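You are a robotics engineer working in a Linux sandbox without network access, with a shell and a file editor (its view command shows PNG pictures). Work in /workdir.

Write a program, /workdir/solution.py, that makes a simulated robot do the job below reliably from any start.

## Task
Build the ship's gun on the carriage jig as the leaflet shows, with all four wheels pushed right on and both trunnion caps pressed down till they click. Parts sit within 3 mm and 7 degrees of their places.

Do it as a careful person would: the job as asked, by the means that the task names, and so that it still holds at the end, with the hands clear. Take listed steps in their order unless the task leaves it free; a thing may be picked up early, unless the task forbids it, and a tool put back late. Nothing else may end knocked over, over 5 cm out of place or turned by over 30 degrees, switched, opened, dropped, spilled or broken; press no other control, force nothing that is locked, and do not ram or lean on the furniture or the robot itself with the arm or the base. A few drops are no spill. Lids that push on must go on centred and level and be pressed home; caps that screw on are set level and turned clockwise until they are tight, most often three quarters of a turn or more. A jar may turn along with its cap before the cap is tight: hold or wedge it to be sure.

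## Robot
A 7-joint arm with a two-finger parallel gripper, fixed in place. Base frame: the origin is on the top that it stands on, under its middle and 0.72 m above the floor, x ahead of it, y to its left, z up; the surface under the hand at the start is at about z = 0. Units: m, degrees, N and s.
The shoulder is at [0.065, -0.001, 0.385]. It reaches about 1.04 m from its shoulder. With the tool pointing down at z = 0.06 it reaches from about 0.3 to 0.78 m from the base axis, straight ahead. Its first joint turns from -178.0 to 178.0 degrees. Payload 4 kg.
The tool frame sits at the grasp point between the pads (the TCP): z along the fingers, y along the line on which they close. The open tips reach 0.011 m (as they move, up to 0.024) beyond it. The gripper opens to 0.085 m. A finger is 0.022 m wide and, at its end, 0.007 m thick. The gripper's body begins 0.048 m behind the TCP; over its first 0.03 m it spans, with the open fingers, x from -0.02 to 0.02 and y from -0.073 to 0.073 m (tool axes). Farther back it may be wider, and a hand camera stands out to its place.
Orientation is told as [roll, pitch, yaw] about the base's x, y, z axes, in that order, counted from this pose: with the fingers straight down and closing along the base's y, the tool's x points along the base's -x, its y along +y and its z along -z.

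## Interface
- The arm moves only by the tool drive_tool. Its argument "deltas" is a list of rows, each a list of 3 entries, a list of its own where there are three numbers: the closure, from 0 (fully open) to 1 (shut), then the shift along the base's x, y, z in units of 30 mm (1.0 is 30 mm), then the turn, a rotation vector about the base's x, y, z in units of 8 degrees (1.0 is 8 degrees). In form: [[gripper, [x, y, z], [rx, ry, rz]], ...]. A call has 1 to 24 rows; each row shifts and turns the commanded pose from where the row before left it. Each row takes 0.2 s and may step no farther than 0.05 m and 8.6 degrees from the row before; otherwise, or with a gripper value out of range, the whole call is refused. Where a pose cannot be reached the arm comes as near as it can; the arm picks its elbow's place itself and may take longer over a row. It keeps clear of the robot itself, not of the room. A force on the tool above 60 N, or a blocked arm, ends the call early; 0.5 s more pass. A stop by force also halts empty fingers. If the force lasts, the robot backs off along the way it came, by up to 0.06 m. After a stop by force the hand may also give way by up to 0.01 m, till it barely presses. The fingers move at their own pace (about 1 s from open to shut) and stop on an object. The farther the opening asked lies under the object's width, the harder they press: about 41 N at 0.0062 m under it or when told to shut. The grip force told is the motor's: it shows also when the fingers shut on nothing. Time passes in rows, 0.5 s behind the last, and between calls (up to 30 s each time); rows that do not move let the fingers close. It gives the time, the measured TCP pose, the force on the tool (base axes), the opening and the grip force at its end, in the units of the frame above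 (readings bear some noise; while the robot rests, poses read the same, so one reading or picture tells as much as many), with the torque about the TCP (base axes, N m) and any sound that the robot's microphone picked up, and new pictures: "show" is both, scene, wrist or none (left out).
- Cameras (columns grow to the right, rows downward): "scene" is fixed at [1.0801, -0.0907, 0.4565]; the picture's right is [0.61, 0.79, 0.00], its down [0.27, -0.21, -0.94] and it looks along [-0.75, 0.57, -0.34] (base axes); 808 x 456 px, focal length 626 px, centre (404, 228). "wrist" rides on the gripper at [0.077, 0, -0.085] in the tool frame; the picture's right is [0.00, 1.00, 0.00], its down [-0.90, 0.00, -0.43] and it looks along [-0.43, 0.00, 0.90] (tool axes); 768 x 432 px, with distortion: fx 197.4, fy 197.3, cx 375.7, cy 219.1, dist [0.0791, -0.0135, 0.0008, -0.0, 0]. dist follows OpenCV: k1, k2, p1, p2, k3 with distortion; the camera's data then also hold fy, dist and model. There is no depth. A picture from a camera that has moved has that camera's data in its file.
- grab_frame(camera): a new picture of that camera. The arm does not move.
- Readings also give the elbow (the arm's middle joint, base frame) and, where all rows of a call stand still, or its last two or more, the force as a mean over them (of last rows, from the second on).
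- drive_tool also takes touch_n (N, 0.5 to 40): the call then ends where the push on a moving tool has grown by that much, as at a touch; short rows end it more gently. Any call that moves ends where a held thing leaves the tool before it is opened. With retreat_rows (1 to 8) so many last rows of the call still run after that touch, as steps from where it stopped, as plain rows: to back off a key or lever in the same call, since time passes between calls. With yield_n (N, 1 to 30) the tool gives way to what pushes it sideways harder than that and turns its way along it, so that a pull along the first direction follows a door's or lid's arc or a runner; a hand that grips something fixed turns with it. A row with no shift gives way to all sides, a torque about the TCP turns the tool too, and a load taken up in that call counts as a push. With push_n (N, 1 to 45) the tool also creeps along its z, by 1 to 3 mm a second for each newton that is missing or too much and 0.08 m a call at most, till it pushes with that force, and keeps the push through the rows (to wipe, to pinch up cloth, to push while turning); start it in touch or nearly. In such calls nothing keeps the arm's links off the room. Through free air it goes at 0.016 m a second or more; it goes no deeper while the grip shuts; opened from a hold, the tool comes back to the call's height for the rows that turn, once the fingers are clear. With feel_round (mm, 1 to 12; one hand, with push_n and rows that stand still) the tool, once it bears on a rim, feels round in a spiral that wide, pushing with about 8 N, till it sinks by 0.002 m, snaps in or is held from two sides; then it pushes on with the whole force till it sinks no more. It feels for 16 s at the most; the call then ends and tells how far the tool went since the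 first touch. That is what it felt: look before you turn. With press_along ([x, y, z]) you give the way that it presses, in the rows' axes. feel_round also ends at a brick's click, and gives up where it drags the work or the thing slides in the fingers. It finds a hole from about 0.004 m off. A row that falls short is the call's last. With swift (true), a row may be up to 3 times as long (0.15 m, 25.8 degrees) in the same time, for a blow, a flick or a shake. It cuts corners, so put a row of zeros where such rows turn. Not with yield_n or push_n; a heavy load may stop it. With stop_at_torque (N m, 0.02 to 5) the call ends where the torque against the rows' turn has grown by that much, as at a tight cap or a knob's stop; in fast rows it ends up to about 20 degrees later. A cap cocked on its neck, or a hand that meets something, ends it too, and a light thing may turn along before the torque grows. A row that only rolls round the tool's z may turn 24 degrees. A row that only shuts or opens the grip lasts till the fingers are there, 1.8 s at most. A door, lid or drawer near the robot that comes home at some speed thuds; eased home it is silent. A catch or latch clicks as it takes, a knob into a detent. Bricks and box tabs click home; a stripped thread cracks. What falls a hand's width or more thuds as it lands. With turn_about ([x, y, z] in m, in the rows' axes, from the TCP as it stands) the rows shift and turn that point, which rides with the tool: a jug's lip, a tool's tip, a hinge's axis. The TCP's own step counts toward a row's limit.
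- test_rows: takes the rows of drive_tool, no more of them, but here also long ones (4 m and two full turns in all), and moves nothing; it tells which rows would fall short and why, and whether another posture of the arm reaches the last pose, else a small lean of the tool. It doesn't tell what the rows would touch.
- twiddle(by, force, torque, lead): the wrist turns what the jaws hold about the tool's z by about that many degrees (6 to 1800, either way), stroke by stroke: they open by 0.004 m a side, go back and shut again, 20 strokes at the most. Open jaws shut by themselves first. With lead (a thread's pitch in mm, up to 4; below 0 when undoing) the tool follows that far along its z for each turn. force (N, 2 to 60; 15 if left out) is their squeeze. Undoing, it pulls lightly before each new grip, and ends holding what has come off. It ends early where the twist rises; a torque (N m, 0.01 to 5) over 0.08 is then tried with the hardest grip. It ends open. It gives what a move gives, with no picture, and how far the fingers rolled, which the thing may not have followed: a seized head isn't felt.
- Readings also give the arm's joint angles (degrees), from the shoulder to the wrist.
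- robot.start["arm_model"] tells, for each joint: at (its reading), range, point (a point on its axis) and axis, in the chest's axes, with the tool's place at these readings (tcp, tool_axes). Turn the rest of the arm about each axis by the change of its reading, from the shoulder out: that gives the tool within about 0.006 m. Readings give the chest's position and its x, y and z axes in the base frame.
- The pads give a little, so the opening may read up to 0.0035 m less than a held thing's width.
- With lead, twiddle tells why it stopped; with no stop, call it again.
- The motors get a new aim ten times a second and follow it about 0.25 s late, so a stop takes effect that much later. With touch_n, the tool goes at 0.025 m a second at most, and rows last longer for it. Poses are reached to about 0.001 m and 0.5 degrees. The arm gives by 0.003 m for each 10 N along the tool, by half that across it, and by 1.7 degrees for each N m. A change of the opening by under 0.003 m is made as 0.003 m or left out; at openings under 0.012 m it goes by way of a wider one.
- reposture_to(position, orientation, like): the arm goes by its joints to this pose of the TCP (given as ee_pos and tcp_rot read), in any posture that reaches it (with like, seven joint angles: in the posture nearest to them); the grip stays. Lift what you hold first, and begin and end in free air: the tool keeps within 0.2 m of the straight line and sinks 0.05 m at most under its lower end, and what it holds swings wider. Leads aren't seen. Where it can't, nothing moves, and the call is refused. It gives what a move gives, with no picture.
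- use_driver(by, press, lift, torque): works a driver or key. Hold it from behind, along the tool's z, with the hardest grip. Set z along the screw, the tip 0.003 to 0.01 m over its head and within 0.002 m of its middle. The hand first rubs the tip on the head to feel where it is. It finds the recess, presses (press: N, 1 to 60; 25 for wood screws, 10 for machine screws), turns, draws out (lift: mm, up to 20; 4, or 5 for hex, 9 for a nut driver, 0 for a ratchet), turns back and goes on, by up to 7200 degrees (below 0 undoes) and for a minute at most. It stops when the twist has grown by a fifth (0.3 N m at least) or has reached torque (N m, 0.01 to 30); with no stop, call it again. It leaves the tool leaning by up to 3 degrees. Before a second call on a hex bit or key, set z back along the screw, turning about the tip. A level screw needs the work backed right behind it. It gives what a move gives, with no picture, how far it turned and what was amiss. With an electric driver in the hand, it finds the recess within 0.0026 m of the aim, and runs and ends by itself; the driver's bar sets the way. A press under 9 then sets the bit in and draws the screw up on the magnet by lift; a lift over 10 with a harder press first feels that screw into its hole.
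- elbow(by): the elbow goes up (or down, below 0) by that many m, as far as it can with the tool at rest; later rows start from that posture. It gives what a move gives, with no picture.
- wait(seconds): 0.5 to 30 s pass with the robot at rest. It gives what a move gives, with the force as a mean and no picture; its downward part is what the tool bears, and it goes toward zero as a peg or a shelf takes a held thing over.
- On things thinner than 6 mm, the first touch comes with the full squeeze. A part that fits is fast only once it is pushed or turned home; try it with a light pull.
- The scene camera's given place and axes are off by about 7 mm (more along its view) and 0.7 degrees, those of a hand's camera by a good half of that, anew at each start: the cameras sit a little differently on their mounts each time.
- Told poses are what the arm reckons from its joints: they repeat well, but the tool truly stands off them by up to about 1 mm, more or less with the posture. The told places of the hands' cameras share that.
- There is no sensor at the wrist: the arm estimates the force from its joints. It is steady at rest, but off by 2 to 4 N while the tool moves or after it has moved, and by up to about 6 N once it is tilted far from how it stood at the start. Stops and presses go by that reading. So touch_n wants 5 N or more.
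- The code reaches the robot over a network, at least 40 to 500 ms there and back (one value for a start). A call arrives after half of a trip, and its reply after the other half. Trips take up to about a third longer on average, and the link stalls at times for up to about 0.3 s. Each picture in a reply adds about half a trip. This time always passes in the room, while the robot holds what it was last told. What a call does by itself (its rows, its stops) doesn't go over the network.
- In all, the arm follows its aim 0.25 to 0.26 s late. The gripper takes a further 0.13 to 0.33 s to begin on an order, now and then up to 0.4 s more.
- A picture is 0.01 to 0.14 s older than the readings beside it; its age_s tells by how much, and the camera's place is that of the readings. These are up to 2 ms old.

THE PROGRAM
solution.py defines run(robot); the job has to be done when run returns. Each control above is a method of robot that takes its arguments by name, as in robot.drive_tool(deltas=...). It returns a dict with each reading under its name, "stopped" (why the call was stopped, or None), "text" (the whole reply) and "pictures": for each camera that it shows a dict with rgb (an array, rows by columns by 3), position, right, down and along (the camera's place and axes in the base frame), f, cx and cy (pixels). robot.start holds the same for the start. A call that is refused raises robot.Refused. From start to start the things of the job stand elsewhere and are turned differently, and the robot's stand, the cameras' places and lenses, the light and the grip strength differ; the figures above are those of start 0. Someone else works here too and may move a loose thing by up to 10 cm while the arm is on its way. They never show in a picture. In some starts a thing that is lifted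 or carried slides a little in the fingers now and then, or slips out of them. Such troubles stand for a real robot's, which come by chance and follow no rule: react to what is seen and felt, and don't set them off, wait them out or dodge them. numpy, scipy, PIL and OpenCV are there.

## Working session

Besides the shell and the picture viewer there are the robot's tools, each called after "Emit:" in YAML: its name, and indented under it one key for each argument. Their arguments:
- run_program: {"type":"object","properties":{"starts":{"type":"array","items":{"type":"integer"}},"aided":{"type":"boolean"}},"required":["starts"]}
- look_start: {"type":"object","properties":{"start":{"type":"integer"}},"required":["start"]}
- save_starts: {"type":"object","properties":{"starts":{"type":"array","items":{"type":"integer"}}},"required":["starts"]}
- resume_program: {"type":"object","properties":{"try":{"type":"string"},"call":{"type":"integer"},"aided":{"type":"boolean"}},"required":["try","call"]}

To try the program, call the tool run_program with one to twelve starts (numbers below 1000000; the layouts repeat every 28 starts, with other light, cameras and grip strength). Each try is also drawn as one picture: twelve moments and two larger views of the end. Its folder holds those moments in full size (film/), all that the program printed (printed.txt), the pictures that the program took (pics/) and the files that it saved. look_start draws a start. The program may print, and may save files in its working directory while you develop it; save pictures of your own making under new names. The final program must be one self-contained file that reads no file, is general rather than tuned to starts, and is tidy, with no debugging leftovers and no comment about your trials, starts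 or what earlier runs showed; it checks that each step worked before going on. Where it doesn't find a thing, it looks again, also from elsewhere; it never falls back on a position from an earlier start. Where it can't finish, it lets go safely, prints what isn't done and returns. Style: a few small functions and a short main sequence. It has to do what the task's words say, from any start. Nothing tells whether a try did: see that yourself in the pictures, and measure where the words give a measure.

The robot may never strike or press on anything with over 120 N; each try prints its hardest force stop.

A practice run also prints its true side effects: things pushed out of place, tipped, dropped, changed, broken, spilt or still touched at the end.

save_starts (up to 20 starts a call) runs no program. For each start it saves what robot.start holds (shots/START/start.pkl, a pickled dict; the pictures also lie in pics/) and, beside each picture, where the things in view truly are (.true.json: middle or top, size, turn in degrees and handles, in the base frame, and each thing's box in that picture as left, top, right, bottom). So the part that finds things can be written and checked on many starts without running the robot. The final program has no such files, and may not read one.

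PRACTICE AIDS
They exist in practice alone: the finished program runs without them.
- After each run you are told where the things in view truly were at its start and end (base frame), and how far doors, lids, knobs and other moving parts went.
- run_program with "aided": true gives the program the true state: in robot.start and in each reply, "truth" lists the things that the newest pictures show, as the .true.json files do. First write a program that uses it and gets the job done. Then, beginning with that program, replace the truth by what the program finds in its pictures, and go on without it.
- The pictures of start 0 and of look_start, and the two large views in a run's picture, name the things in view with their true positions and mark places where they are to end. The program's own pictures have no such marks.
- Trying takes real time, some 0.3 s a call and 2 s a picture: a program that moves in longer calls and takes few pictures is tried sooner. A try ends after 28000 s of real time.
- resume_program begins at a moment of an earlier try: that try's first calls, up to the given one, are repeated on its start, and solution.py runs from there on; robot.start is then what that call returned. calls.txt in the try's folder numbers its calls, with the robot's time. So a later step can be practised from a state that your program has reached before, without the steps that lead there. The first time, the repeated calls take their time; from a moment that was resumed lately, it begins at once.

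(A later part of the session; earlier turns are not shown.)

```bash
cd /workdir && cat src/d_fit.py
```

```text
# ---------------------------------------------------------------- finding parts

# Each colour's tint against the mat's (red over green, green over blue, brightness), and spread.
COLOURS = {
    "mat": ((0.0, 0.0, -0.1), (0.06, 0.06, 0.6)),
    "pale": ((0.15, 0.14, 0.45), (0.06, 0.07, 0.4)),
    "black": ((0.19, 0.08, -0.9), (0.06, 0.07, 0.35)),
    "wood": ((0.57, 0.43, -0.4), (0.12, 0.12, 0.7)),
    "red": ((0.9, 0.21, -0.6), (0.2, 0.09, 0.7)),
    "yellow": ((0.34, 0.73, 0.2), (0.12, 0.19, 0.7)),
}


def classify(view, mat):
    """Gives the view a map for each colour: how likely each pixel is to be of it."""
    tint = view.tint - mat
    odds = {name: (1 + (((tint - np.float32(mean)) / np.float32(spread)) ** 2).sum(2) / 6) ** -4
            for name, (mean, spread) in COLOURS.items()}
    total = sum(odds.values()) + 1e-5
    view.likeness = {name: odd / total for name, odd in odds.items()}


def silhouette(view, shape, pose):
    mask = np.zeros(view.clear.shape, np.uint8)
    eye = apply(inv(pose), view.camera[:3, 3])
    faces = apply(pose, shape.faces[((eye - shape.faces[:, 0]) * shape.normals).sum(1) > 0])
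    faces = faces[(apply(inv(view.camera), faces)[..., 2] > 15).all(1)]
    for face in (view.project(faces) * 16).astype(np.int32):
        cv2.fillConvexPoly(mask, face, 1, shift=4)
    return mask


def hidden(eye, points, parts):
    """Which points have a face of one of the parts between them and the eye."""
    rays, covered = points - eye, np.zeros(len(points), bool)
    for part in parts:
        shape, towards = part.kind.shape, part.middle - eye
        near = np.flatnonzero(norm(np.cross(unit(rays), towards)) < shape.radius)
        local = rays[near] @ part.pose[:3, :3]
        faces = shape.faces - apply(inv(part.pose), eye)
        depth = (faces[:, 0] * shape.normals).sum(1)
        faces, normals, depth = faces[depth < 0], shape.normals[depth < 0], depth[depth < 0]
        hit = local @ normals.T < depth - 0.25
        for k in range(3):
            hit &= local @ np.cross(faces[:, k - 1], faces[:, k]).T <= 0
        covered[near] |= hit.any(1)
    return covered


def visible_edges(view, part, others):
    """The part's edge points in sight, their outward normals in the picture, and which outline it."""
    shape, eye = part.kind.shape, view.camera[:3, 3]
    to_eye = unit(apply(inv(part.pose), eye) - shape.edge)
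    left, right = (to_eye * shape.left).sum(1), (to_eye * shape.right).sum(1)
    outline = (left > 0) != (right > 0)
    pick = np.flatnonzero(outline | (shape.sharp & (np.minimum(left, right) > 0.2)))
    points = apply(part.pose, shape.edge[pick])
    pick = pick[view.sees(points) & ~hidden(eye, points, [part, *others])] if len(pick) else pick
    pixels, ahead, outward = (view.project(apply(part.pose, shape.edge[pick] + 0.1 * way[pick]))
                              for way in (0 * shape.along, shape.along, shape.left + shape.right))
    normals = unit(ahead - pixels) @ [[0, 1], [-1, 0]]
    normals *= np.where(((outward - pixels) * normals).sum(1) < 0, -1, 1)[:, None]
    return shape.edge[pick], pixels, normals, outline[pick]


def match_edges(view, part, others, reach):
    """Looks across each of the part's edges, up to reach pixels, for the edge in the picture.

    Returns the edge points, the pixels found, the normals, a weight and the distance of each.
    """
    points, pixels, normals, outline = visible_edges(view, part, others)
    if len(points) == 0:
        return points, pixels, normals, np.zeros(0), np.zeros(0)
    steps = np.arange(-reach - 2, reach + 2.1, 0.5)
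    line = pixels[:, None] + steps[:, None] * normals[:, None]
    strip = line[:, :, None] + np.array([-0.8, 0, 0.8])[:, None] * (normals @ [[0, 1], [-1, 0]])[:, None, None]
    rgb = sample(view.rgb, strip).mean(2)
    change = (rgb[:, 2:] - rgb[:, :-2]) @ [[2, 0, 0.4], [-2, 2, 0.4], [0, -2, 0.2]]
    strength = norm(change)[:, 3:-3] / (rgb.mean((1, 2))[:, None] + 20)
    likeness = sample(view.likeness[part.kind.colour], line)
    inner, outer = likeness[:, :-8], likeness[:, 8:]
    fitting = np.where(outline[:, None], (0.1 + inner) * (1 - 0.6 * outer), 0.6 * inner * outer)
    fitting *= sample(view.clear, line[:, 8:]) * sample(view.clear, line[:, :-8])
    summit = (strength >= np.roll(strength, 1, 1)) & (strength >= np.roll(strength, -1, 1))
    summit[:, [0, -1]] = False
    merit = summit * np.minimum(strength / 0.15, 1.5) * fitting * np.exp(-(steps[4:-4] / reach) ** 2)
    rows, best = np.arange(len(points)), merit.argmax(1).clip(1, merit.shape[1] - 2)
    place, height = peaks(strength[rows[:, None], best[:, None] + [-1, 0, 1]])
    distance = steps[4] + 0.5 * (best + place - 1)
    weight = summit[rows, best] * fitting[rows, best] * np.clip((height - 0.03) / 0.12, 0, 1)
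    return points, pixels + distance[:, None] * normals, normals, weight, distance


def moved(parts, motion):
    return [Part(part.kind, motion @ part.pose) for part in parts]


def fit(parts, views, others, spread, frame=None, reaches=(6, 3, 2)):
    """The motion that lays the edges of the parts, moved as one, on those in the views.

    The spread is how far they may be off, along and about the axes of the frame.
    """
    frame = shift(*parts[0].middle) if frame is None else frame
    values, back = np.zeros(6), inv(frame)
    for reach in reaches:
        copies = moved(parts, frame @ nudge(values) @ back)
        matches, tolerance = [], reach / 5
        for view, (part, copy) in itertools.product(views, zip(parts, copies)):
            rest = [other for other in copies if other is not copy] + others
            points, pixels, normals, weight, _ = match_edges(view, copy, rest, reach)
            matches.append((view, apply(back @ part.pose, points), pixels, normals,
                            np.sqrt(weight * 250 / max(len(weight), 120))))

        def errors(step):
            pose, rows = frame @ nudge(values + step), [(values + step) / spread]
            for view, points, pixels, normals, scale in matches:
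                miss = ((view.project(apply(pose, points)) - pixels) * normals).sum(1) / tolerance
                rows.append(scale * np.sign(miss) * tolerance * np.sqrt(np.log1p(miss ** 2)))
            return np.concatenate(rows)

        values = values + least_squares(errors, np.zeros(6), method="lm", max_nfev=70,
                                        xtol=1e-3, ftol=1e-4).x
    return frame @ nudge(values) @ back


def refit(part, views, others, spread=(8, 8, 4, 8, 8, 10), frame=None, reaches=(6, 3, 2)):
    """A copy of the part, fitted to the views, and its support."""
    copy = Part(part.kind, fit([part], views, others, spread, frame, reaches) @ part.pose)
    return copy, support(copy, views, others) or 0


def support(part, views, others):
    """How well the views bear out the part's pose, from 0 to 1; None if it is out of sight."""
    edges = filled = count = 0
    for view in views:
        *_, weight, distance = match_edges(view, part, others, 2)
        shape, eye = part.kind.shape, view.camera[:3, 3]
        points = apply(part.pose, shape.skin[:300])
        facing = (unit(eye - points) * (shape.skin_normals[:300] @ part.pose[:3, :3].T)).sum(1) > 0.3
        points = points[facing & view.sees(points) & ~hidden(eye, points, [part, *others])]
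        if len(weight) > 10 and len(points) > 5:
            edges += (np.minimum(weight / 0.4, 1) * np.exp(-(distance / 0.9) ** 2)).sum()
            filled += sample(view.likeness[part.kind.colour], view.project(points)).mean() * len(weight)
            count += len(weight)
    return edges * filled / count ** 2 if count else None


def group_support(parts, views, others):
    scores = [support(part, views, others + [other for other in parts if other is not part])
              for part in parts]
    return np.mean([score for score in scores if score is not None] or [0])


def unexplained(view, colour, others, area):
    """Where the view shows a colour, within an area, that the other parts don't account for.

    Also gives the mask of the pixels that count.
    """
    counts = np.zeros(view.clear.shape, np.uint8)
    rim = np.vstack([np.linspace(a, b, 30) for a, b in zip(area, np.roll(area, -1, 0))])
    rim = rim[apply(inv(view.camera), rim)[:, 2] > 15]
    if len(rim):
        cv2.fillPoly(counts, [view.project(rim).astype(np.int32)], 1)
    for other in others:
        mask = silhouette(view, other.kind.shape, other.pose)
        if other.kind.colour == colour:
            counts[cv2.dilate(mask, np.ones((5, 5))) > 0] = 0
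        else:
            counts[(mask > 0) & (view.likeness[colour] < 0.5)] = 0
    counts = counts * view.clear
    return view.likeness[colour] * counts, counts


def patches(views, kind, others, area):
    """The places where the views agree on a patch of the kind's colour, the largest first."""
    cell, low, high = 2.0, area.min(0) - 20, area.max(0) + 20
    ground = np.dstack(np.meshgrid(np.arange(low[0], high[0], cell), np.arange(low[1], high[1], cell)))
    levels = np.concatenate([np.insert(ground, 2, low[2] + 20 + z, axis=2) for z in (5, 13, 20)])
    votes, voters = 0, 1e-12
    for view in views:
        likeness, counts = unexplained(view, kind.colour, others, area)
        pixels = view.project(levels)
        weight = view.sees(levels) / norm(levels - view.camera[:3, 3]) ** 3
        votes, voters = votes + weight * sample(likeness, pixels), voters + weight * sample(counts, pixels)
    share = (votes / (voters + 500.0 ** -3)).reshape(3, *ground.shape[:2]).max(0)
    mask = cv2.morphologyEx((share > 0.6).astype(np.uint8), cv2.MORPH_OPEN, np.ones((3, 3)))
    _, _, stats, middles = cv2.connectedComponentsWithStats(mask)
    sides = np.sort(kind.shape.high - kind.shape.low)
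    return [np.r_[low[:2] + cell * middles[k], low[2] + 35] for k in np.argsort(-stats[:, 4])
            if k and 0.2 * sides[0] * sides[2] < stats[k, 4] * cell ** 2 < 5 * sides[1] * sides[2]]


def best_views(views, place, count):
    """The views that show a place and its surroundings best."""
    ring = place + corners(-20, 20, -20, 20, 0, 0)
    return sorted((view for view in views if view.sees(ring).mean() > 0.4),
                  key=lambda view: norm(view.camera[:3, 3] - place) / view.sees(ring).mean() ** 2)[:count]


def lying_at(kind, rest, yaw, place, floor):
    """The pose of a part that lies one way, with its middle over a place."""
    pose = turn(Z, yaw) @ rest
    middle = apply(pose, kind.shape.middle)
    return shift(*(place - middle)[:2], floor - apply(pose, kind.shape.hull)[:, 2].min()) @ pose


def guesses(view, kind, place, floor, evidence):
    """For each way of lying, the poses whose silhouettes cover the evidence best."""
    poses = []
    for rest in kind.rests:
        scored = []
        for yaw in np.arange(0, 360, 6 if kind.shape.radius > 55 else 12):
            pose = lying_at(kind, rest, yaw, place, floor)
            mask = np.pad(silhouette(view, kind.shape, pose), 100)
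            x, y, w, h = cv2.boundingRect(mask)
            if w == 0:
                continue
            inside = mask[y - 4:y + h + 4, x - 4:x + w + 4].astype(np.float32)
            rim = cv2.dilate(inside, np.ones((7, 7))) - inside
            scores = cv2.matchTemplate(evidence[y - 24:y + h + 24, x - 24:x + w + 24],
                                       inside - rim, cv2.TM_CCORR)
            _, score, _, at = cv2.minMaxLoc(scores)
            middle = apply(pose, kind.shape.middle)
            target = view.on_level(view.project(middle) + at - 20, middle[2])
            scored.append((score, yaw, shift(*(target - middle)) @ pose))
        scored.sort(key=lambda guess: -guess[0])
        for score, _, pose in scored:
            if sum(rest is r for r, _, _ in poses) < 3 and not any(
                    rest is r and norm(difference(kind, p, pose)[3:]) < 30 for r, _, p in poses):
                poses.append((rest, score, pose))
    top = max((score for _, score, _ in poses), default=0)
    return [pose for _, score, pose in poses if score > 0.55 * top > 0]


def difference(kind, a, b):
    """The least offset between two poses of a part, its symmetry allowed for."""
    least = min((offset(a, b @ twin) for twin in kind.twins), key=lambda d: norm(d[3:]))
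    if kind is WHEELS:
        axis = (inv(a) @ b)[:3, 1]
        least[3:] = np.degrees(np.cross(Y, axis * np.sign(axis[1] + 1e-9)))
        least[3:] *= np.degrees(np.arccos(min(abs(axis[1]), 1))) / (norm(least[3:]) + 1e-9)
    return least


def identify(kind, place, floor, views, others, area):
    """The part of this kind that best explains the views around a place, and its support."""
    views = best_views(views, place, 3)
    if not views:
        return None, 0
    likeness, counts = unexplained(views[0], kind.colour, others, area)
    evidence = np.pad((2 * likeness - counts).astype(np.float32), 100)
    fits = [refit(Part(kind, pose), views, others, reaches=(9, 6, 3, 2))
            for pose in guesses(views[0], kind, place, floor, evidence)]
    return max(fits, key=lambda found: found[1], default=(None, 0))
```

```bash
cd /workdir && cat src/e_bench.py src/f_plan.py
```

```text
# ---------------------------------------------------------------- the bench

FOUND = 0.38
SUPPORTS = 0.0, BOARD_THICKNESS, BOARD_THICKNESS + 7


def room_shape(board):
    """What stands around the work: table, board, leaflet, walls and the robot's own stand."""
    leaflet = [(x, y, z) for x in (-340, 340) for y, z in ((172, -9), (318, 262), (430, 262), (430, -9))]
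    around = [corners(-900, 900, -900, 900, -300, -9), corners(-340, 340, -165, 165, -100, 0), leaflet,
              corners(590, 900, -900, 900, -9, 900), corners(-900, 900, 570, 900, -9, 900)]
    stand = [corners(-110, 122, -135, 222, 58, 100), corners(-105, 105, -105, 105, 0, 450),
             corners(-100, -30, 135, 205, 0, 900)]
    return Solids([apply(board, piece) for piece in around] + stand)


def resting(part):
    """The part set flat on the table, the board or a holder, if it lies nearly so."""
    shape, up = part.kind.shape, part.pose[2, :3]
    rest = max((rest[2, :3] for rest in part.kind.rests), key=lambda rest: rest @ up)
    tilt = np.degrees(np.cross(part.pose[:3, :3] @ rest, Z))
    pose = shift(*part.middle) @ turn(tilt) @ shift(*-part.middle) @ part.pose
    drop = min(SUPPORTS - apply(pose, shape.hull)[:, 2].min(), key=abs)
    if norm(tilt) < 180 / shape.radius and abs(drop) < 3.5:
        return Part(part.kind, shift(z=drop) @ pose)
    return None


def refine(part, views, others):
    """A copy of a loose part, fitted to the views, and its support."""
    free, score = refit(part, views, others)
    flat = resting(free)
    if flat:
        flat, flat_score = refit(flat, views, others, (4, 4, 0.01, 0.01, 0.01, 5), reaches=(3, 2))
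        if flat_score > 0.8 * score:
            return flat, max(score, flat_score)
    return free, score


def is_near(a, b, length=2.0, angle=4.5):
    gap = difference(a.kind, a.pose, b.pose)
    return norm(gap[:3]) < length and norm(gap[3:]) < angle


class Bench:
    """Keeps track of the board and the parts, and moves the hand about clear of them."""

    def __init__(self, robot):
        self.arm = Arm(robot)
        self.camera_seat, self.mat = SAME, None
        self.board = self.room = None
        self.parts, self.held = [], None

    # ---- what is known

    def of_kind(self, kind):
        return [part for part in self.parts if part.kind is kind]

    def others(self, *parts):
        return [Part(FIXTURES, self.board)] + [part for part in self.parts if part not in parts]

    @property
    def jig(self):
        return self.of_kind(JIGS)[0]

    def lacks(self, kind):
        return len(self.of_kind(kind)) < kind.count

    def empty_seats(self):
        return [seat for seat in SEATS if all(part.seat is not seat for part in self.parts)]

    def area(self, kind):
        """The corners of the area in which a part of this kind may lie."""
        x, y, z = (335, 160, 0) if kind is JIGS else (470, 207, -BOARD_THICKNESS)
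        return apply(self.board, [(-x, -y, z), (x, -y, z), (x, y, z), (-x, y, z)])

    def floor(self, place):
        return BOARD_THICKNESS * (abs(apply(inv(self.board), place)[:2]) < BOARD_HALF + 3).all()

    def obstacles(self, *spared):
        return Cloud(np.vstack([apply(part.pose, part.kind.shape.hull) for part in self.others(*spared)]))

    def clearance(self, tool, solids, obstacles, enough=15):
        """How far solids that ride on the tool are from the room and from the obstacles."""
        room = self.room.distances(apply(tool, solids.points)).min()
        return room if room < 0 else min(room, solids.distance(obstacles, tool, enough))

    # ---- moving

    def travel(self, goal):
        """Goes up, across and down to a pose, as low as the things on the way allow."""
        arm, solids = self.arm, hand_shape(round(self.arm.gap))
        obstacles = self.obstacles(self.held and self.held[0])
        if self.held:
            part, grip = self.held
            box = corners(*np.c_[part.kind.shape.low, part.kind.shape.high].ravel())
            solids = Solids(solids.pieces + [apply(inv(grip.tool), box)])
        wanted = min(10, *(self.clearance(end, solids, obstacles) - 1.5 for end in (arm.aim, goal)))
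        for height in min(arm.aim[2, 3], goal[2, 3]) + np.array([0, 15, 30, 50, 75, 100, 140, 200]):
            up, over = (shift(z=max(0, height - end[2, 3])) @ end for end in (arm.aim, goal))
            legs = [(arm.aim, up), (up, over), (over, goal)]
            close = [pose for a, b in legs for pose in arm.route(a, b, 15)]
            if (all(self.clearance(pose, solids, obstacles) > wanted for pose in close)
                    and all(arm.kinematics.within_reach(pose) for pose in close)):
                path = [pose for a, b in legs for pose in arm.route(a, b, 30)]
                if not arm.follow(path + [goal]):
                    self.check_hold()
                    raise Mishap("the arm was stopped on its way")
                return
        raise Mishap("no clear way")

    def check_hold(self):
        if self.held:
            part, grip = self.held
            part.pose = self.arm.pose @ inv(grip.tool)
            if self.arm.gap < grip.width - 5:
                self.held = None
                self.parts.remove(part)
                raise Mishap(f"the {part.kind.name} slipped out of the fingers")

    def first_usable(self, poses):
        """The first of some poses that is in easy reach and well clear of everything, if any."""
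        hand, obstacles = hand_shape(round(self.arm.gap)), self.obstacles()
        return next((pose for pose in poses if self.clearance(pose, hand, obstacles) > 15
                     and self.arm.kinematics.strain(pose) < 2), None)

    # ---- looking

    def snap(self):
        """A new view. Once the camera is calibrated, it also tells where the hand truly is."""
        view = View(self.arm.picture(), self.arm.told, self.arm.gap)
        view.mask_hand()
        if self.mat is not None:
            self.prepare(view)
            self.arm.correct(view.tool)
        return view

    def prepare(self, view):
        view.camera = reckoned = view.told @ self.camera_seat
        view.mask_hand()
        view.camera = register(view, self.board, self.mat)
        view.tool = view.camera @ inv(reckoned) @ view.tool
        classify(view, self.mat)

    def look_at(self, place, spin=None, sides=(-45, 45), height=55):
        """Views of a place from close by, one from each side."""
        spin = lean_and_spin(self.arm.aim)[1] if spin is None else spin
        outward, views = np.cross(unit(place * [1, 1, 0] - 60 * X), Z), []
        for side in sides:
            options = (shift(*place + rise * Z) @ turn(outward, lean) @ turn(Z, spin + extra)
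                       @ shift(30, side, 0) @ DOWN
                       for rise in (height, height + 40, height + 90) for lean in (0, 15, -15, 30, -30)
                       for extra in (0, 30, -30, 60, -60, 90, -90, 180))
            pose = self.first_usable(options)
            if pose is not None:
                self.travel(pose)
                views.append(self.snap())
        return views

    def find_bench(self):
        """Finds the board, in the scene camera's picture or else by looking round."""
        arm = self.arm
        arm.move(shift(z=max(0, 340 - arm.aim[2, 3])) @ arm.aim)
        board = find_board(View(arm.picture("scene")))
        for _ in range(4):
            if board is not None:
                over = (board @ shift(0, -20, 320) @ turn(Z, spin) @ shift(30) @ DOWN for spin in (-90, 90))
                arm.move(min(over, key=arm.kinematics.strain))
            view = self.snap()
            seen = find_board(view)
            if seen is not None and board is not None and norm((seen - board)[:3, 3]) < 120:
                self.board, self.room = seen, room_shape(seen)
                return view
            board = seen
            if seen is None:
                arm.move(shift(*arm.aim[:3, 3]) @ turn(Z, heading(arm.aim[:3, 0]) + 270) @ DOWN)
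        raise Unfinished("the board was not found")

    def overview(self, height=150, along=0):
        """Views of the whole board, with the hand turned and leaning in several ways."""
        stops = [(-190, -90, 0), (0, -90, 20), (190, -90, 0), (190, 90, 0), (0, 90, -20), (-190, 90, 0),
                 (0, 0, 15), (0, 180, 15), (0, 0, -15), (0, 180, -15)]
        poses = [self.first_usable(
            self.board @ shift((x + along) * share, -30, height) @ turn(Z, spin + extra) @ shift(30) @ turn(Y, lean) @ DOWN
            for share in (1, 0.75, 0.5) for extra in (0, 30, -30)) for x, spin, lean in stops]
        views = []
        for pose in sorted((pose for pose in poses if pose is not None), key=self.arm.kinematics.winding):
            self.travel(pose)
            views.append(self.snap())
        return views

    def survey(self):
        """Finds the board, calibrates the hand's camera on it, and finds the parts."""
        views = [self.find_bench(), *self.overview()]
        self.camera_seat, self.board, error = calibrate(views, self.board, mat_tint(views, self.board))
        if error > 0.5:
            raise Unfinished("the camera could not be calibrated on the board")
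        self.room, self.mat = room_shape(self.board), mat_tint(views, self.board)
        for view in views:
            self.prepare(view)
        self.search(views)
        if any(map(self.lacks, KINDS)):
            self.take_stock()

    def search(self, views):
        """Adds those of the missing parts that the views show, in their seats or loose."""
        for kind in KINDS:
            tried = []
            while self.lacks(kind) and (self.find_seated(kind, views) or self.find_loose(kind, views, tried)):
                pass

    def find_seated(self, kind, views):
        for seat in self.empty_seats():
            if seat.kind is kind and not self.lacks(JIGS):
                part = Part(kind, self.jig.pose @ seat.pose, seat)
                seen, score = refit(part, best_views(views, part.middle, 4), self.others(), reaches=(3, 2))
                if score > FOUND / 2 and is_near(part, seen):
                    self.parts.append(part)
                    return True
        return False

    def find_loose(self, kind, views, tried):
        others, area = self.others(), self.area(kind)
        for place in patches(views, kind, others, area):
            if all(norm(place - old) > 4 for old in tried):
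                tried.append(place)
                part, score = identify(kind, place, self.floor(place), views, others, area)
                if score > FOUND and all(norm(part.middle - other.middle) > 9 for other in self.parts):
                    if kind is JIGS and part.pose[:3, 0] @ self.board[:3, 0] < 0:
                        part.pose = part.pose @ FLIP
                    self.parts.append(refine(part, best_views(views, part.middle, 4), others)[0])
                    return True
        return False

    def take_stock(self):
        """Checks where everything is, and looks for what is missing, from nearer if need be."""
        for height, shifts in ((150, (0,)), (100, (-70, 70)), (170, (-120, 120))):
            views = [view for along in shifts for view in self.overview(height, along)]
            if not self.lacks(JIGS):
                self.locate_jig(best_views(views, self.jig.middle, 5))
            for part in [part for part in self.parts if part.kind is not JIGS]:
                self.recheck(part, best_views(views, part.middle, 4))
            self.search(views)
            if not any(map(self.lacks, KINDS)):
                return

    def recheck(self, part, views):
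        """Fits a part to new views. Returns whether it is still there; if not, it is forgotten."""
        others = self.others(part)
        if part.seat:
            seen, score = refit(part, views, others, (2, 2, 2, 3, 3, 3))
            there = support(part, views, others) is None or (score > FOUND / 3 and is_near(part, seen))
            note("  check", part.seat.name, difference(part.kind, part.pose, seen.pose), score)
            if there:
                return True
        seen, score = refine(part, views, others)
        part.pose, part.seat = seen.pose, None
        if score < FOUND:
            note("  lost", part.kind.name, score)
            self.parts.remove(part)
        return score >= FOUND

    def locate_jig(self, views, *spared):
        """Fits the jig, and all that sits on it, to new views."""
        group = [self.jig] + [part for part in self.parts if part.seat and part not in spared]
        others, best = self.others(*group), (-1, SAME)
        for x, y, yaw in itertools.product((0, 12, -12), (0, 12, -12), (0, 8, -8)):
            start = self.jig.pose @ shift(x, y) @ turn(Z, yaw) @ inv(self.jig.pose)
            motion = fit(moved(group, start), views, others, (4, 4, 0.02, 0.01, 0.01, 3)) @ start
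            score = group_support(moved(group, motion), views, others)
            best = max(best, (score, motion), key=lambda found: found[0])
            if score > 0.3:
                break
        score, motion = best
        note("  jig", offset(self.jig.pose, motion @ self.jig.pose)[[0, 1, 5]], score, (x, y, yaw))
        if score < 0.15:
            raise Mishap("the jig is not where it was")
        for part in self.parts:
            if part is self.jig or part.seat:
                part.pose = motion @ part.pose


# ---------------------------------------------------------------- choosing a grip

APPROACH = 32


@dataclass(eq=False)
class Plan:
    """A grip, the twin of the part that it takes, the pose to put it in, and the openings."""
    cost: float
    grip: Grip
    twin: np.ndarray
    goal: np.ndarray
    open_before: float
    open_after: float


def lean_cost(pose):
    return (np.degrees(np.arccos(np.clip(-pose[..., 2, 2], -1, 1))) / 18) ** 2


def pose_cost(bench, part, pose, grip, way, obstacles):
    """The cost of gripping a part at a pose, and the opening to use there.

    The open hand comes or goes along its fingers; with the part it goes or comes by the way.
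    """
    def least_room(gap, tools):
        room = 3.0
        for tool in tools:
            if room > 0.9:
                room = min(room, bench.clearance(tool, hand_shape(round(gap)), obstacles, room))
        return room

    tool, kinematics = pose @ grip.tool, bench.arm.kinematics
    along_fingers = [tool @ shift(z=-APPROACH * t) for t in (0, 0.4, 1)]
    along_way = [shift(*way * t) @ tool for t in (0, 0.4, 1)]
    if all(map(kinematics.within_reach, along_fingers + along_way)):
        shut = least_room(grip.width, along_way)
        for spare in (14, 9, 6) if shut > 0.9 else ():
            room = min(shut, least_room(grip.width + spare, along_fingers))
            if room > min(shut - 0.3, 0.3 + spare / 9):
                return 0.6 * (3 - room) + (14 - spare) / 8 + kinematics.strain(tool), grip.width + spare
    return np.inf, 0


def cheapest(bench, part, poses, grip, way, obstacles, limit):
    """Of the poses of a part, the one at which a grip costs least: cost, index and opening."""
    leans, best = lean_cost(poses @ grip.tool), (np.inf, None, 0)
    for index in np.argsort(leans):
        if leans[index] >= min(limit, best[0] - 0.2, 11):
            break
        cost, gap = pose_cost(bench, part, poses[index], grip, way, obstacles)
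        if cost + leans[index] < best[0]:
            best = cost + leans[index], index, gap
    return best


def way_out(bench, part):
    """How to take a part from where it is: outwards for a wheel on its stub, otherwise up."""
    x, y, z = apply(inv(bench.jig.pose), part.middle)
    if part.kind is WHEELS and np.hypot(abs(x) - 44, z - 35) < 3.5 and 30 < abs(y) < 50:
        return bench.jig.pose[:3, 1] * (np.sign(y) * 60 - y)
    return 20 * Z


def plan_move(bench, part, goals, way, firm):
    """The best way to take a part to one of the goals, coming in by the way; None if there is none."""
    kind, obstacles, out, best = part.kind, bench.obstacles(part), way_out(bench, part), None
    starts, goals = part.pose @ np.array(kind.twins), np.array(goals)
    options = [(grip.cost, lean_cost(starts @ grip.tool).min(), lean_cost(goals @ grip.tool).min(), grip)
               for grip in kind.grips if grip.firm or not firm]
    for cost, start_lean, goal_lean, grip in sorted(options, key=lambda option: sum(option[:3])):
        limit = (best.cost - 0.25 if best else 30) - cost
        if start_lean + goal_lean >= limit:
            break
        putting, goal, after = cheapest(bench, part, goals, grip, way, obstacles, limit - start_lean)
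        taking, twin, before = cheapest(bench, part, starts, grip, out, obstacles, limit - putting)
        if taking + putting < limit:
            best = Plan(cost + taking + putting, grip, kind.twins[twin], goals[goal], before, after)
    return best


def free_spot(bench, part):
    """A clear place on the board, in easy reach and not far from the jig."""
    obstacles = bench.obstacles(part).samples[:, :2]
    spots = apply(bench.board, [(x, y, 0) for x in range(-240, 241, 20) for y in range(-110, 111, 20)])
    return max(spots, key=lambda spot: min(norm(obstacles - spot[:2]).min() - part.kind.shape.radius, 45)
               - abs(norm(spot[:2] - [60, 0]) - 500) / 8 - norm(spot - part.middle) / 30)


def resting_places(bench, part):
    """For each way of lying, upright first, the part's poses on a free spot."""
    spot = free_spot(bench, part)
    return [np.array([lying_at(part.kind, rest, yaw, spot, BOARD_THICKNESS) for yaw in range(0, 360, 30)])
            for rest in part.kind.rests]


def plan_regrip(bench, part):
    """A move to a free spot, from where the part is easier to take: upright if that can be."""
    plans = (plan_move(bench, part, goals, 20 * Z, firm=False) for goals in resting_places(bench, part))
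    return next(filter(None, plans), None)


def plan_release(bench):
    """A pose on a free spot in which the held part can be put down, and the opening to use."""
    part, grip = bench.held
    for goals in resting_places(bench, part):
        _, index, gap = cheapest(bench, part, goals, grip, 20 * Z, bench.obstacles(part), np.inf)
        if index is not None:
            return goals[index], gap
    return lying_at(part.kind, part.pose, 0, free_spot(bench, part), BOARD_THICKNESS), grip.width + 12
```

```bash
cd /workdir && cat src/g_job.py dbg.py lg.py t_plan.py tab.py
```

```text
# ---------------------------------------------------------------- handling parts

def top_of(part):
    return np.r_[part.middle[:2], apply(part.pose, part.kind.shape.hull)[:, 2].max()]


def confirm(bench, part, views):
    """Fits a loose part to close views. It must be where the plan had it."""
    planned = Part(part.kind, part.pose)
    if not bench.recheck(part, views):
        raise Mishap(f"the {part.kind.name} is not where it was")
    if not is_near(planned, part, 3.5, 7):
        raise Replan()


def pick_up(bench, part, plan):
    arm, grip = bench.arm, plan.grip
    part.pose = part.pose @ plan.twin
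    views = bench.look_at(top_of(part), lean_and_spin(part.pose @ grip.tool)[1])
    confirm(bench, part, views)
    arm.open_to(plan.open_before)
    bench.travel(part.pose @ grip.tool @ shift(z=-APPROACH))
    last = bench.snap()
    score = support(part, [last], bench.others(part))
    if score is not None and score < FOUND / 2:
        confirm(bench, part, [last])
    confirm(bench, part, views + [last])
    tool = part.pose @ grip.tool
    arm.settle(tool @ shift(z=-14))
    arm.move(tool, 3, touch_n=8)
    if offset(arm.pose, tool)[2] > 2:
        raise Mishap(f"the fingers met something above the {part.kind.name}")
    arm.settle(tool)
    arm.open_to(0)
    if not -4 < arm.gap - grip.width < 2.5:
        arm.open_to(plan.open_before)
        raise Mishap(f"the fingers missed the {part.kind.name}")
    error = offset(tool, arm.pose) * [1, 0, 1, 0, 1, 0]
    bench.held = part, Grip(grip.tool @ nudge(error), grip.width, 0, grip.firm)
    note("picked", part.kind.name, offset(tool, arm.pose), arm.gap, arm.reply["gripper_force"])
    sight(bench)
    arm.move(shift(*way_out(bench, part)) @ arm.aim, 10)
    bench.check_hold()


def sight(bench):
    """Looks at where the held part sits in the fingers. Returns the view."""
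    part, grip = bench.held
    view = bench.snap()
    bench.check_hold()
    others = bench.others(part)
    if support(part, [view], others) is not None:
        kept, kept_score = refit(part, [view], others, (0.4, 1.5, 0.25, 1, 0.7, 0.7), view.tool, (3, 2))
        slid, slid_score = refit(part, [view], others, (8, 1.5, 8, 1, 12, 1), view.tool, (9, 6, 3, 2))
        note("  kept", in_hand(view, part, kept), kept_score, "slid", in_hand(view, part, slid), slid_score, "TRUE", true_in_hand(view, part))
        part.pose = slid.pose if slid_score > 1.6 * kept_score and slid_score > FOUND else kept.pose
        grip.tool = inv(part.pose) @ view.tool
    return view


def insert(bench, seat, twin):
    """Slides the held part into a seat on the jig. Where it meets a rim, it feels for the way in."""
    arm, (part, grip) = bench.arm, bench.held
    entry, clicks = part.kind.entry, arm.clicks

    def tool(height):
        return bench.jig.pose @ shift(*seat.way * height) @ seat.pose @ twin @ grip.tool

    def height():
        note("  at", apply(inv(bench.jig.pose), (arm.pose @ inv(grip.tool))[:3, 3]) - seat.pose[:3, 3], arm.force)
        return (arm.pose - tool(0))[:3, 3] @ bench.jig.pose[:3, :3] @ seat.way

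    bench.travel(tool(entry + 18))
    sight(bench)
    for attempt in range(3):
        arm.move(tool(entry + 4), 8)
        bench.locate_jig([sight(bench)])
        arm.settle(tool(entry + 1.5))
        height()
        arm.move(tool(-3), 1.5, touch_n=14)
        if seat.kind is WHEELS:
            bench.locate_jig([bench.snap()])
        elif attempt and height() > 2 and arm.clicks == clicks:
            arm.follow([arm.aim] * 4, push_n=12, feel_round=3, press_along=(-seat.way).tolist())
        bench.check_hold()
        if height() < 2 or (seat.kind is CAPS and arm.clicks > clicks):
            return
    arm.move(tool(entry + 18), 8)
    raise Mishap(f"the {seat.name} did not go in")


def let_go(bench, gap):
    arm, (part, grip) = bench.arm, bench.held
    part.pose, bench.held = arm.pose @ inv(grip.tool), None
    arm.open_to(gap)
    arm.move(arm.aim @ shift(z=-APPROACH), 12)


def set_down(bench, goal, gap):
    """Puts the held part on the board, and looks at how it has come to lie."""
    part, grip = bench.held
    bench.travel(shift(z=20) @ goal @ grip.tool)
    sight(bench)
    bench.arm.move(shift(z=-5) @ goal @ grip.tool, 1.5, touch_n=6)
    bench.check_hold()
    let_go(bench, gap)
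    part.pose = goal
    if not bench.recheck(part, bench.look_at(top_of(part))):
        raise Mishap(f"the {part.kind.name} did not stay as it was put down")


def press_cap(bench, cap):
    """Presses a cap down with the shut finger tips, harder and harder, till it clicks."""
    arm, clicks = bench.arm, bench.arm.clicks
    arm.open_to(0)
    crest = apply(bench.jig.pose @ cap.seat.pose, [0, -np.sign(cap.seat.pose[1, 3]), CAP.high[2]])
    spin = lean_and_spin(arm.aim)[1]
    tool = min((shift(*crest) @ turn(Z, spin + extra) @ DOWN @ shift(z=-tip(0))
                for extra in (0, 90, -90, 180)), key=arm.kinematics.strain)
    bench.travel(shift(z=15) @ tool)
    arm.settle(shift(z=4) @ tool)
    free = arm.force
    for depth in range(3, 22, 2):
        arm.move(shift(z=-depth) @ tool, 1.5)
        note("  press", depth, (arm.pose - tool)[:3, 3], arm.force - free)
        if arm.clicks > clicks or norm(arm.force - free) > 46:
            break
    arm.move(shift(z=25) @ tool, 5)


# ---------------------------------------------------------------- the job

def is_on_jig(bench, part):
    return (abs(apply(inv(bench.jig.pose), part.middle)[:2]) < (85, 62)).all()


def move_aside(bench, parts):
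    """Moves the first of the parts that can be taken to a free spot."""
    for part in parts:
        plan = plan_regrip(bench, part)
        if plan:
            note("regrip", part.kind.name, plan.cost, offset(DOWN, plan.grip.tool), plan.open_before, plan.open_after)
            pick_up(bench, part, plan)
            set_down(bench, plan.goal, plan.open_after)
            return
    raise Mishap(f"there is no way to take the {parts[0].kind.name}")


def fit_part(bench, seat):
    """Fits a loose part into a seat, or else moves what stands in the way of that."""
    jig, kind, arm = bench.jig, seat.kind, bench.arm
    loose = [part for part in bench.parts if part.seat is None and part is not jig]
    fitting = [part for part in loose if part.kind is kind]
    strays = [part for part in loose if is_on_jig(bench, part)]
    if not fitting:
        raise Mishap(f"no {kind.name} is in sight")
    way = jig.pose[:3, :3] @ seat.way * (kind.entry + 18)
    goals = [jig.pose @ seat.pose @ twin for twin in kind.twins]
    plans = [(plan_move(bench, part, goals, way, True), part) for part in fitting if strays in ([], [part])]
    plan, part = min(plans, key=lambda p: p[0].cost if p[0] else np.inf, default=(None, None))
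    if plan is None:
        neighbours = [other for other in loose
                      if any(0 < norm(other.middle - part.middle) < 90 for part in fitting)]
        move_aside(bench, strays + fitting + neighbours)
        return
    note("plan", seat.name, plan.cost, offset(DOWN, plan.grip.tool), plan.open_before, plan.open_after)
    twin, clicks = inv(jig.pose @ seat.pose) @ plan.goal, arm.clicks
    pick_up(bench, part, plan)
    insert(bench, seat, twin)
    let_go(bench, plan.open_after)
    part.seat, part.pose = seat, jig.pose @ seat.pose
    if kind is CAPS and arm.clicks == clicks:
        press_cap(bench, part)
    views = bench.look_at(top_of(part))
    bench.locate_jig(views, part)
    if not bench.recheck(part, views) or part.seat is None:
        raise Mishap(f"the {seat.name} is not in its place")
    if kind is CAPS and arm.clicks == clicks:
        part.seat = None
        raise Mishap(f"the {seat.name} did not click")


def inspect(bench):
    """Checks the whole gun from both sides. A part that is out of place loses its seat."""
    middle, yaw = bench.jig.middle + 50 * Z, heading(bench.jig.pose[:3, 0])
    views = [view for side in (-90, 90) for view in bench.look_at(middle, yaw + side)]
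    bench.locate_jig(views)
    for part in [part for part in bench.parts if part.seat]:
        bench.recheck(part, views)


def clear_hand(bench):
    """Puts down what the hand holds, and lifts it clear."""
    arm = bench.arm
    try:
        if bench.held:
            set_down(bench, *plan_release(bench))
    except Mishap as mishap:
        print(mishap)
    if bench.held:
        arm.move(shift(z=-arm.aim[2, 3]) @ arm.aim, 3, touch_n=6)
        let_go(bench, min(arm.gap + 12, FULL_GAP))
    arm.move(arm.aim @ shift(z=-15), 8)
    arm.move(shift(z=max(0, 170 - arm.aim[2, 3])) @ arm.aim, 15)


def build(bench):
    """Fills the seats in their order, and takes stock after each mishap."""
    tries, shaken = dict.fromkeys(SEATS, 0), False
    while bench.empty_seats():
        seat = bench.empty_seats()[0]
        tries[seat] += 1
        if tries[seat] > 9:
            raise Unfinished(f"the {seat.name} could not be fitted")
        try:
            if shaken or bench.lacks(JIGS):
                clear_hand(bench)
                bench.take_stock()
                note([part.kind.name + ("*" if part.seat else "") for part in bench.parts])
                shaken = False
                continue
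            fit_part(bench, seat)
            if not bench.empty_seats():
                inspect(bench)
        except Replan:
            note("replan")
        except Mishap as mishap:
            print(mishap)
            shaken = True


def run(robot):
    bench = Bench(robot)
    try:
        bench.survey()
        note([part.kind.name + ("*" if part.seat else "") for part in bench.parts])
        build(bench)
    except (Mishap, Unfinished, robot.Refused) as trouble:
        print(trouble)
    clear_hand(bench)
    missing = [seat.name for seat in bench.empty_seats()]
    print("Not fitted: " + ", ".join(missing) if missing else "The gun is built.")


import pickle, time, traceback
T0 = time.time(); SHOTS = []
QUIET = []
def note(*a):
    if a[0] is None: QUIET.append((NC[0], *a[1:])); return
    def f(x):
        if isinstance(x, np.ndarray): return np.array2string(x.round(1), precision=1, suppress_small=True, separator=' ', floatmode='fixed')
        if isinstance(x, (float, np.floating)): return f'{x:.2f}'
        return str(x)
    print(f'{NC[0]:3d} p{len(SHOTS):<3d}', *map(f, a))
NC = [0]; BENCH = []
MODEL = {'at': [77.67, 34.57, -8.74, 83.05, 5.56, 62.68, 92.55], 'range': [[-175.0, 175.0], [-126.0, 126.0], [-175.0, 175.0], [2.0, 145.0], [-175.0, 175.0], [-117.0, 117.0], [-175.0, 175.0]], 'point': [[0.06, 0.0, -0.1283], [0.0653, -0.0011, 0.0], [0.097, 0.1141, 0.1733], [0.1161, 0.2313, 0.347], [0.1181, 0.4171, 0.2523], [0.1221, 0.5112, 0.2039], [0.122, 0.5116, 0.0365]], 'axis': [[0.0, 0.0, 1.0], [-0.9769, 0.2135, 0.0], [-0.1212, -0.5543, -0.8234], [-0.9923, 0.0888, 0.0862], [-0.0398, -0.8886, 0.457], [-0.999, 0.0448, 0.0001], [0.0, -0.0022, 1.0]], 'slides': [False, False, False, False, False, False, False], 'tcp': [0.122, 0.5119, -0.1056], 'tool_axes': [[-1.0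, 0.0003, 0.0], [0.0003, 1.0, 0.0022], [0.0, 0.0022, -1.0]]}
class Spy:
    def __init__(s, r): s.r = r; s.start = {'arm_model': MODEL, **r.start}; s.Refused = r.Refused
    def __getattr__(s, n):
        def call(**k):
            out = getattr(s.r, n)(**k); NC[0] += 1
            if out.get('stopped') and 'as much as was asked' not in str(out.get('stopped')) or 'out of reach' in out['text']: note('!!', out['ee_pos'], out['contact_force'], str(out.get('stopped'))[:90], 'REACH' * ('out of reach' in out['text']))
            if 'heard' in out['text']: note('HEARD', repr(out.get('heard')))
            return out
        return call
_snap = Bench.snap
def snap(self):
    BENCH[:] = [self]
    r = self.arm.robot.grab_frame(camera='wrist'); p = r['pictures']['wrist']
    self.arm.picture = lambda camera='wrist': p
    v = _snap(self); del self.arm.picture
    q = dict(p); q['rgb'] = cv2.imencode('.png', p['rgb'])[1]
    SHOTS.append(dict(pic=q, tool=self.arm.told, gap=v.gap, truth=r.get('truth'), call=NC[0], held=self.held and (self.parts.index(self.held[0]), self.held[1].tool.copy(), self.held[1].width),
                      parts=[(x.kind.name, x.pose.copy(), x.seat and SEATS.index(x.seat)) for x in self.parts]))
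    return v
Bench.snap = snap
def in_hand(view, part, seen):
    R = view.tool[:3, :3].T
    return np.r_[R @ (seen.middle - part.middle), R @ rotation_vector(seen.pose @ inv(part.pose))]
TRUE_NAMES = {'axletree': 'axletree', 'cheek': 'carriage cheek', 'wheel': 'carriage wheel', 'quoin': 'quoin', 'barrel': 'gun barrel', 'trunnion cap': 'trunnion cap'}
def true_in_hand(view, part):
    T = SHOTS[-1]['truth']; B = BENCH[0].board
    T = T['things'] if isinstance(T, dict) else T
    T = [t for t in T or [] if t['name'] == TRUE_NAMES[part.kind.name]]
    if not T: return None
    c = B[:3, 3].copy(); yaw = round(heading(B[:3, 0]) / 45) * 45
    c[:2] = {135: (523, -43), 45: (488, 78)}.get(yaw, np.round(c[:2] / 10) * 10)
    M = B @ inv(shift(*c) @ turn(Z, yaw))
    t = min(T, key=lambda t: norm(np.array(t['centre']) * 1000 - part.middle))
    return np.r_[view.tool[:3, :3].T @ (apply(M, np.array(t['centre']) * 1000) - part.middle), t['tilt'] - np.degrees(np.arccos(min(1, part.pose[2, 2])))]
_search = Bench.search
def search(self, views):
    if not self.parts and self.arm.robot.start['time'] > 60:
        j = Part(JIGS, self.board @ shift(0, 35)); self.parts.append(refit(j, best_views(views, j.middle, 5), [], (9, 9, .01, .01, .01, 5), reaches=(9, 6, 3, 2))[0])
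    _search(self, views)
Bench.search = search
_fb = find_board; RESUMED = []
def find_board(view):
    b = _fb(view)
    if b is not None and RESUMED and abs(wrap(heading(b[:3, 0]) - RESUMED[0])) > 90: b = b @ FLIP
    return b
_run = run
def run(robot):
    if robot.start['time'] > 60: RESUMED.append(globals().get('RESUME_YAW', 100))
    try:
        _run(Spy(robot))
    except Exception:
        print(traceback.format_exc()[-1200:])
    b = BENCH[0]
    if b.of_kind(JIGS): pickle.dump(b.jig.pose, open('x_jig.pkl', 'wb'))
    pickle.dump(dict(shots=SHOTS, quiet=QUIET, seat=b.camera_seat, board=b.board, mat=b.mat), open('x_log.pkl', 'wb'))
    print('real', round(time.time() - T0), 'cpu', round(time.process_time()), 'calls', NC[0], 'pics', len(SHOTS))
from lib import *
import lib,pickle,glob,sys
from mont import mont
lib.note=lambda *a:None
KN={k.name:k for k in KINDS}
class Log:
    def __init__(s,run):
        s.dir=sorted(glob.glob(f'runs/{run}*'))[-1]
        d=pickle.load(open(s.dir+'/x_log.pkl','rb')); s.__dict__.update(d)
    def view(s,k,raw=False):
        h=s.shots[k]; p=dict(h['pic']); p['rgb']=cv2.imdecode(p['rgb'],1)
        v=View(p,h['tool'],h['gap'])
        v.mask_hand(); s.camera_seat=s.seat
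        if s.mat is not None and not raw: Bench.prepare(s,v)
        v.parts=[Part(KN[n],P,SEATS[st] if isinstance(st,int) else None) for n,P,st in h['parts']]; v.held=h['held']; v.truth=h['truth']
        if v.held: v.parts[v.held[0]].pose=v.tool@inv(v.held[1])
        return v
def draw(v,parts,c=None,half=(70,70),s=3,gamma=0.7):
    im=v.rgb.clip(0,255).astype(np.uint8)[...,::-1]; half=np.array(half)
    if c is None: o=np.zeros(2,int)
    else:
        u=v.project(c).round().astype(int).clip(0,[767,431]); o=u-half
        im=np.pad(im,((300,300),(300,300),(0,0)))[o[1]+300:o[1]+300+2*half[1],o[0]+300:o[0]+300+2*half[0]]
    im=cv2.resize(im,None,fx=s,fy=s,interpolation=cv2.INTER_CUBIC)
    im=(255*(im/255.)**gamma).astype(np.uint8)
    for p in parts:
        _,px,n,out=visible_edges(v,p,[q for q in parts if q is not p])
        for q,oo in zip(((px-o+0.5)*s-0.5).round().astype(int),out):
            if 0<=q[0]<im.shape[1] and 0<=q[1]<im.shape[0]: im[q[1],q[0]]=(0,255,0) if oo else (255,255,0)
    return im
def show(run,ks,nc=3,out='v/a.png',half=(130,100),s=2,over=True,at=(0,0,20)):
    L=Log(run); ims=[]
    for k in ks:
        v=L.view(k); im=draw(v,v.parts if over else [],None if half is None else apply(v.tool,at),half or (0,0),s)
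        cv2.putText(im,str(k),(3,15),0,.55,(0,255,255),1); ims.append(im)
    mont(ims,nc,out)
import sys,time,pickle,types
from lib import *
import lib
from tab import things
KD={'axletree':AXLES,'carriage cheek':CHEEKS,'carriage wheel':WHEELS,'quoin':QUOINS,'gun barrel':BARRELS,'trunnion cap':CAPS,'carriage jig':JIGS}
def world(s):
    d=pickle.load(open(f'shots/{s}/start.pkl','rb')); b=Bench(types.SimpleNamespace(start=d))
    L=things(s); ch=[t for t in L if t['name']=='carriage cheek']; y=ch[0]['yaw']
    c=np.mean([t['centre'] for t in ch],0)*1000
    b.board=shift(c[0],c[1],9)@turn(Z,y)@shift(216,-82.5); b.room=room_shape(b.board)
    b.parts=[Part(JIGS,b.board@shift(0,35))]
    for t in L:
        k=KD.get(t['name'])
        if k in(None,JIGS): continue
        R=turn(Z,t['yaw'])
        if t['tilt']==90: R=R@(turn(Y,90) if k is AXLES else turn(X,90))
        elif k is BARRELS: R=R@turn(X,t['tilt'])
        elif t['tilt']:
            opts=[R@turn(X if k is AXLES else Y,sg*t['tilt']) for sg in(1,-1)]
            C=shift(*np.array(t['centre'])*1000)
            R=max(opts,key=lambda R:b.room.distances(apply(C@R@shift(*-k.shape.middle),k.shape.hull)).min())
        P=shift(*np.array(t['centre'])*1000)@R@shift(*-k.shape.middle); p=Part(k,P)
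        b.parts.append((resting(p) if k is not BARRELS and t['tilt'] in(0,90) else None) or p)
    return b
STEPS=[(AXLES,shift(x,0,25),Z) for x in(44,-44)]+[(CHEEKS,shift(-1,y,35),Z) for y in(20,-20)]+[(WHEELS,shift(x,35*s,35),s*Y) for s in(-1,1) for x in(44,-44)]+[(QUOINS,shift(-44,0,40),Z),(BARRELS,shift(36,0,78),Z)]+[(CAPS,shift(36,y,82),Z) for y in(20,-20)]
def lean(P): return round(norm(lean_and_spin(P)[0]))
if __name__=='__main__':
  for s in map(int,sys.argv[1:]):
    b=world(s); jig=b.jig; o=f'{s}:'; t0=time.time()
    for kind,seat,way in STEPS:
      for _ in range(3):
        loose=[p for p in b.of_kind(kind) if p.seat is None]
        if not loose: break
        goals=[jig.pose@seat@t for t in kind.twins]
        plans=[(plan_move(b,p,goals,jig.pose[:3,:3]@way*(kind.entry+18),True),p) for p in loose]
        plan,p=min(plans,key=lambda p:p[0].cost if p[0] else np.inf); tag=''
        if plan is None: plan=plan_regrip(b,p); tag='R'
        if plan is None: o+=f' {kind.name[:2]}:NONE'; p.pose=goals[0]; p.seat=seat; break
        o+=f" {tag}{kind.name[:2]}:{plan.cost:.1f}/{lean(p.pose@plan.twin@plan.grip.tool)}/{lean(plan.goal@plan.grip.tool)}"
        p.pose=plan.goal
        if not tag: p.seat=seat; break
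    print(o,f'{time.time()-t0:.0f}s',flush=True)
import json,pickle,sys,numpy as np
def things(s):
    L=json.load(open(f'shots/{s}/pics/000_scene.true.json'))['things']
    for t in json.load(open(f'shots/{s}/pics/000_wrist.true.json'))['things']:
        if not any(u['centre']==t['centre'] for u in L): L.append(t)
    return L
if __name__=='__main__':
  for s in range(28):
    d=pickle.load(open(f'shots/{s}/start.pkl','rb'))
    L=things(s)
    N={t['name']:t for t in L}
    ch=[t for t in L if t['name']=='carriage cheek']
    if 'gun carriage board' in N:
        b=N['gun carriage board']; c=np.array(b['centre'][:2]); y=b['yaw']
    else:
        cp=[t for t in L if t['name']=='trunnion cap']
        y=cp[0]['yaw']; R=np.array([[np.cos(np.radians(y)),-np.sin(np.radians(y))],[np.sin(np.radians(y)),np.cos(np.radians(y))]])
        c=np.mean([t['centre'][:2] for t in cp],0)-R@[0.275,-0.0675]
    R=np.array([[np.cos(np.radians(y)),-np.sin(np.radians(y))],[np.sin(np.radians(y)),np.cos(np.radians(y))]])
    p=d['pictures']['scene']
    print('==',s,'board',c.round(3),y,'ee',np.round(d['ee_pos'],2),'cam',p['position'].round(2),len(L))
    o=''
    for t in sorted(L,key=lambda t:t['name']):
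        q=R.T@(np.array(t['centre'][:2])-c)*1000
        n=t['name'].split()[-1]
        if n=='board': continue
        key=(n,round(q[0]),round(q[1]))
        yy=(t['yaw']-y+180)%360-180
        if n in('cheek','cap','jig','barrel','wheel') and yy==0 and t['tilt']==0: 
            if n in ('wheel',): o+=' w'
            elif n in('cheek','cap','jig','barrel'): o+=f" {n[:2]}({q[0]:.0f},{q[1]:.0f})" if s<2 else ' '+n[:2]
            continue
        o+=f" {n[:4]}({q[0]:.0f},{q[1]:.0f},{t['centre'][2]*1000:.0f};{yy:.0f},t{t['tilt']})"
    print('   ',o)
```

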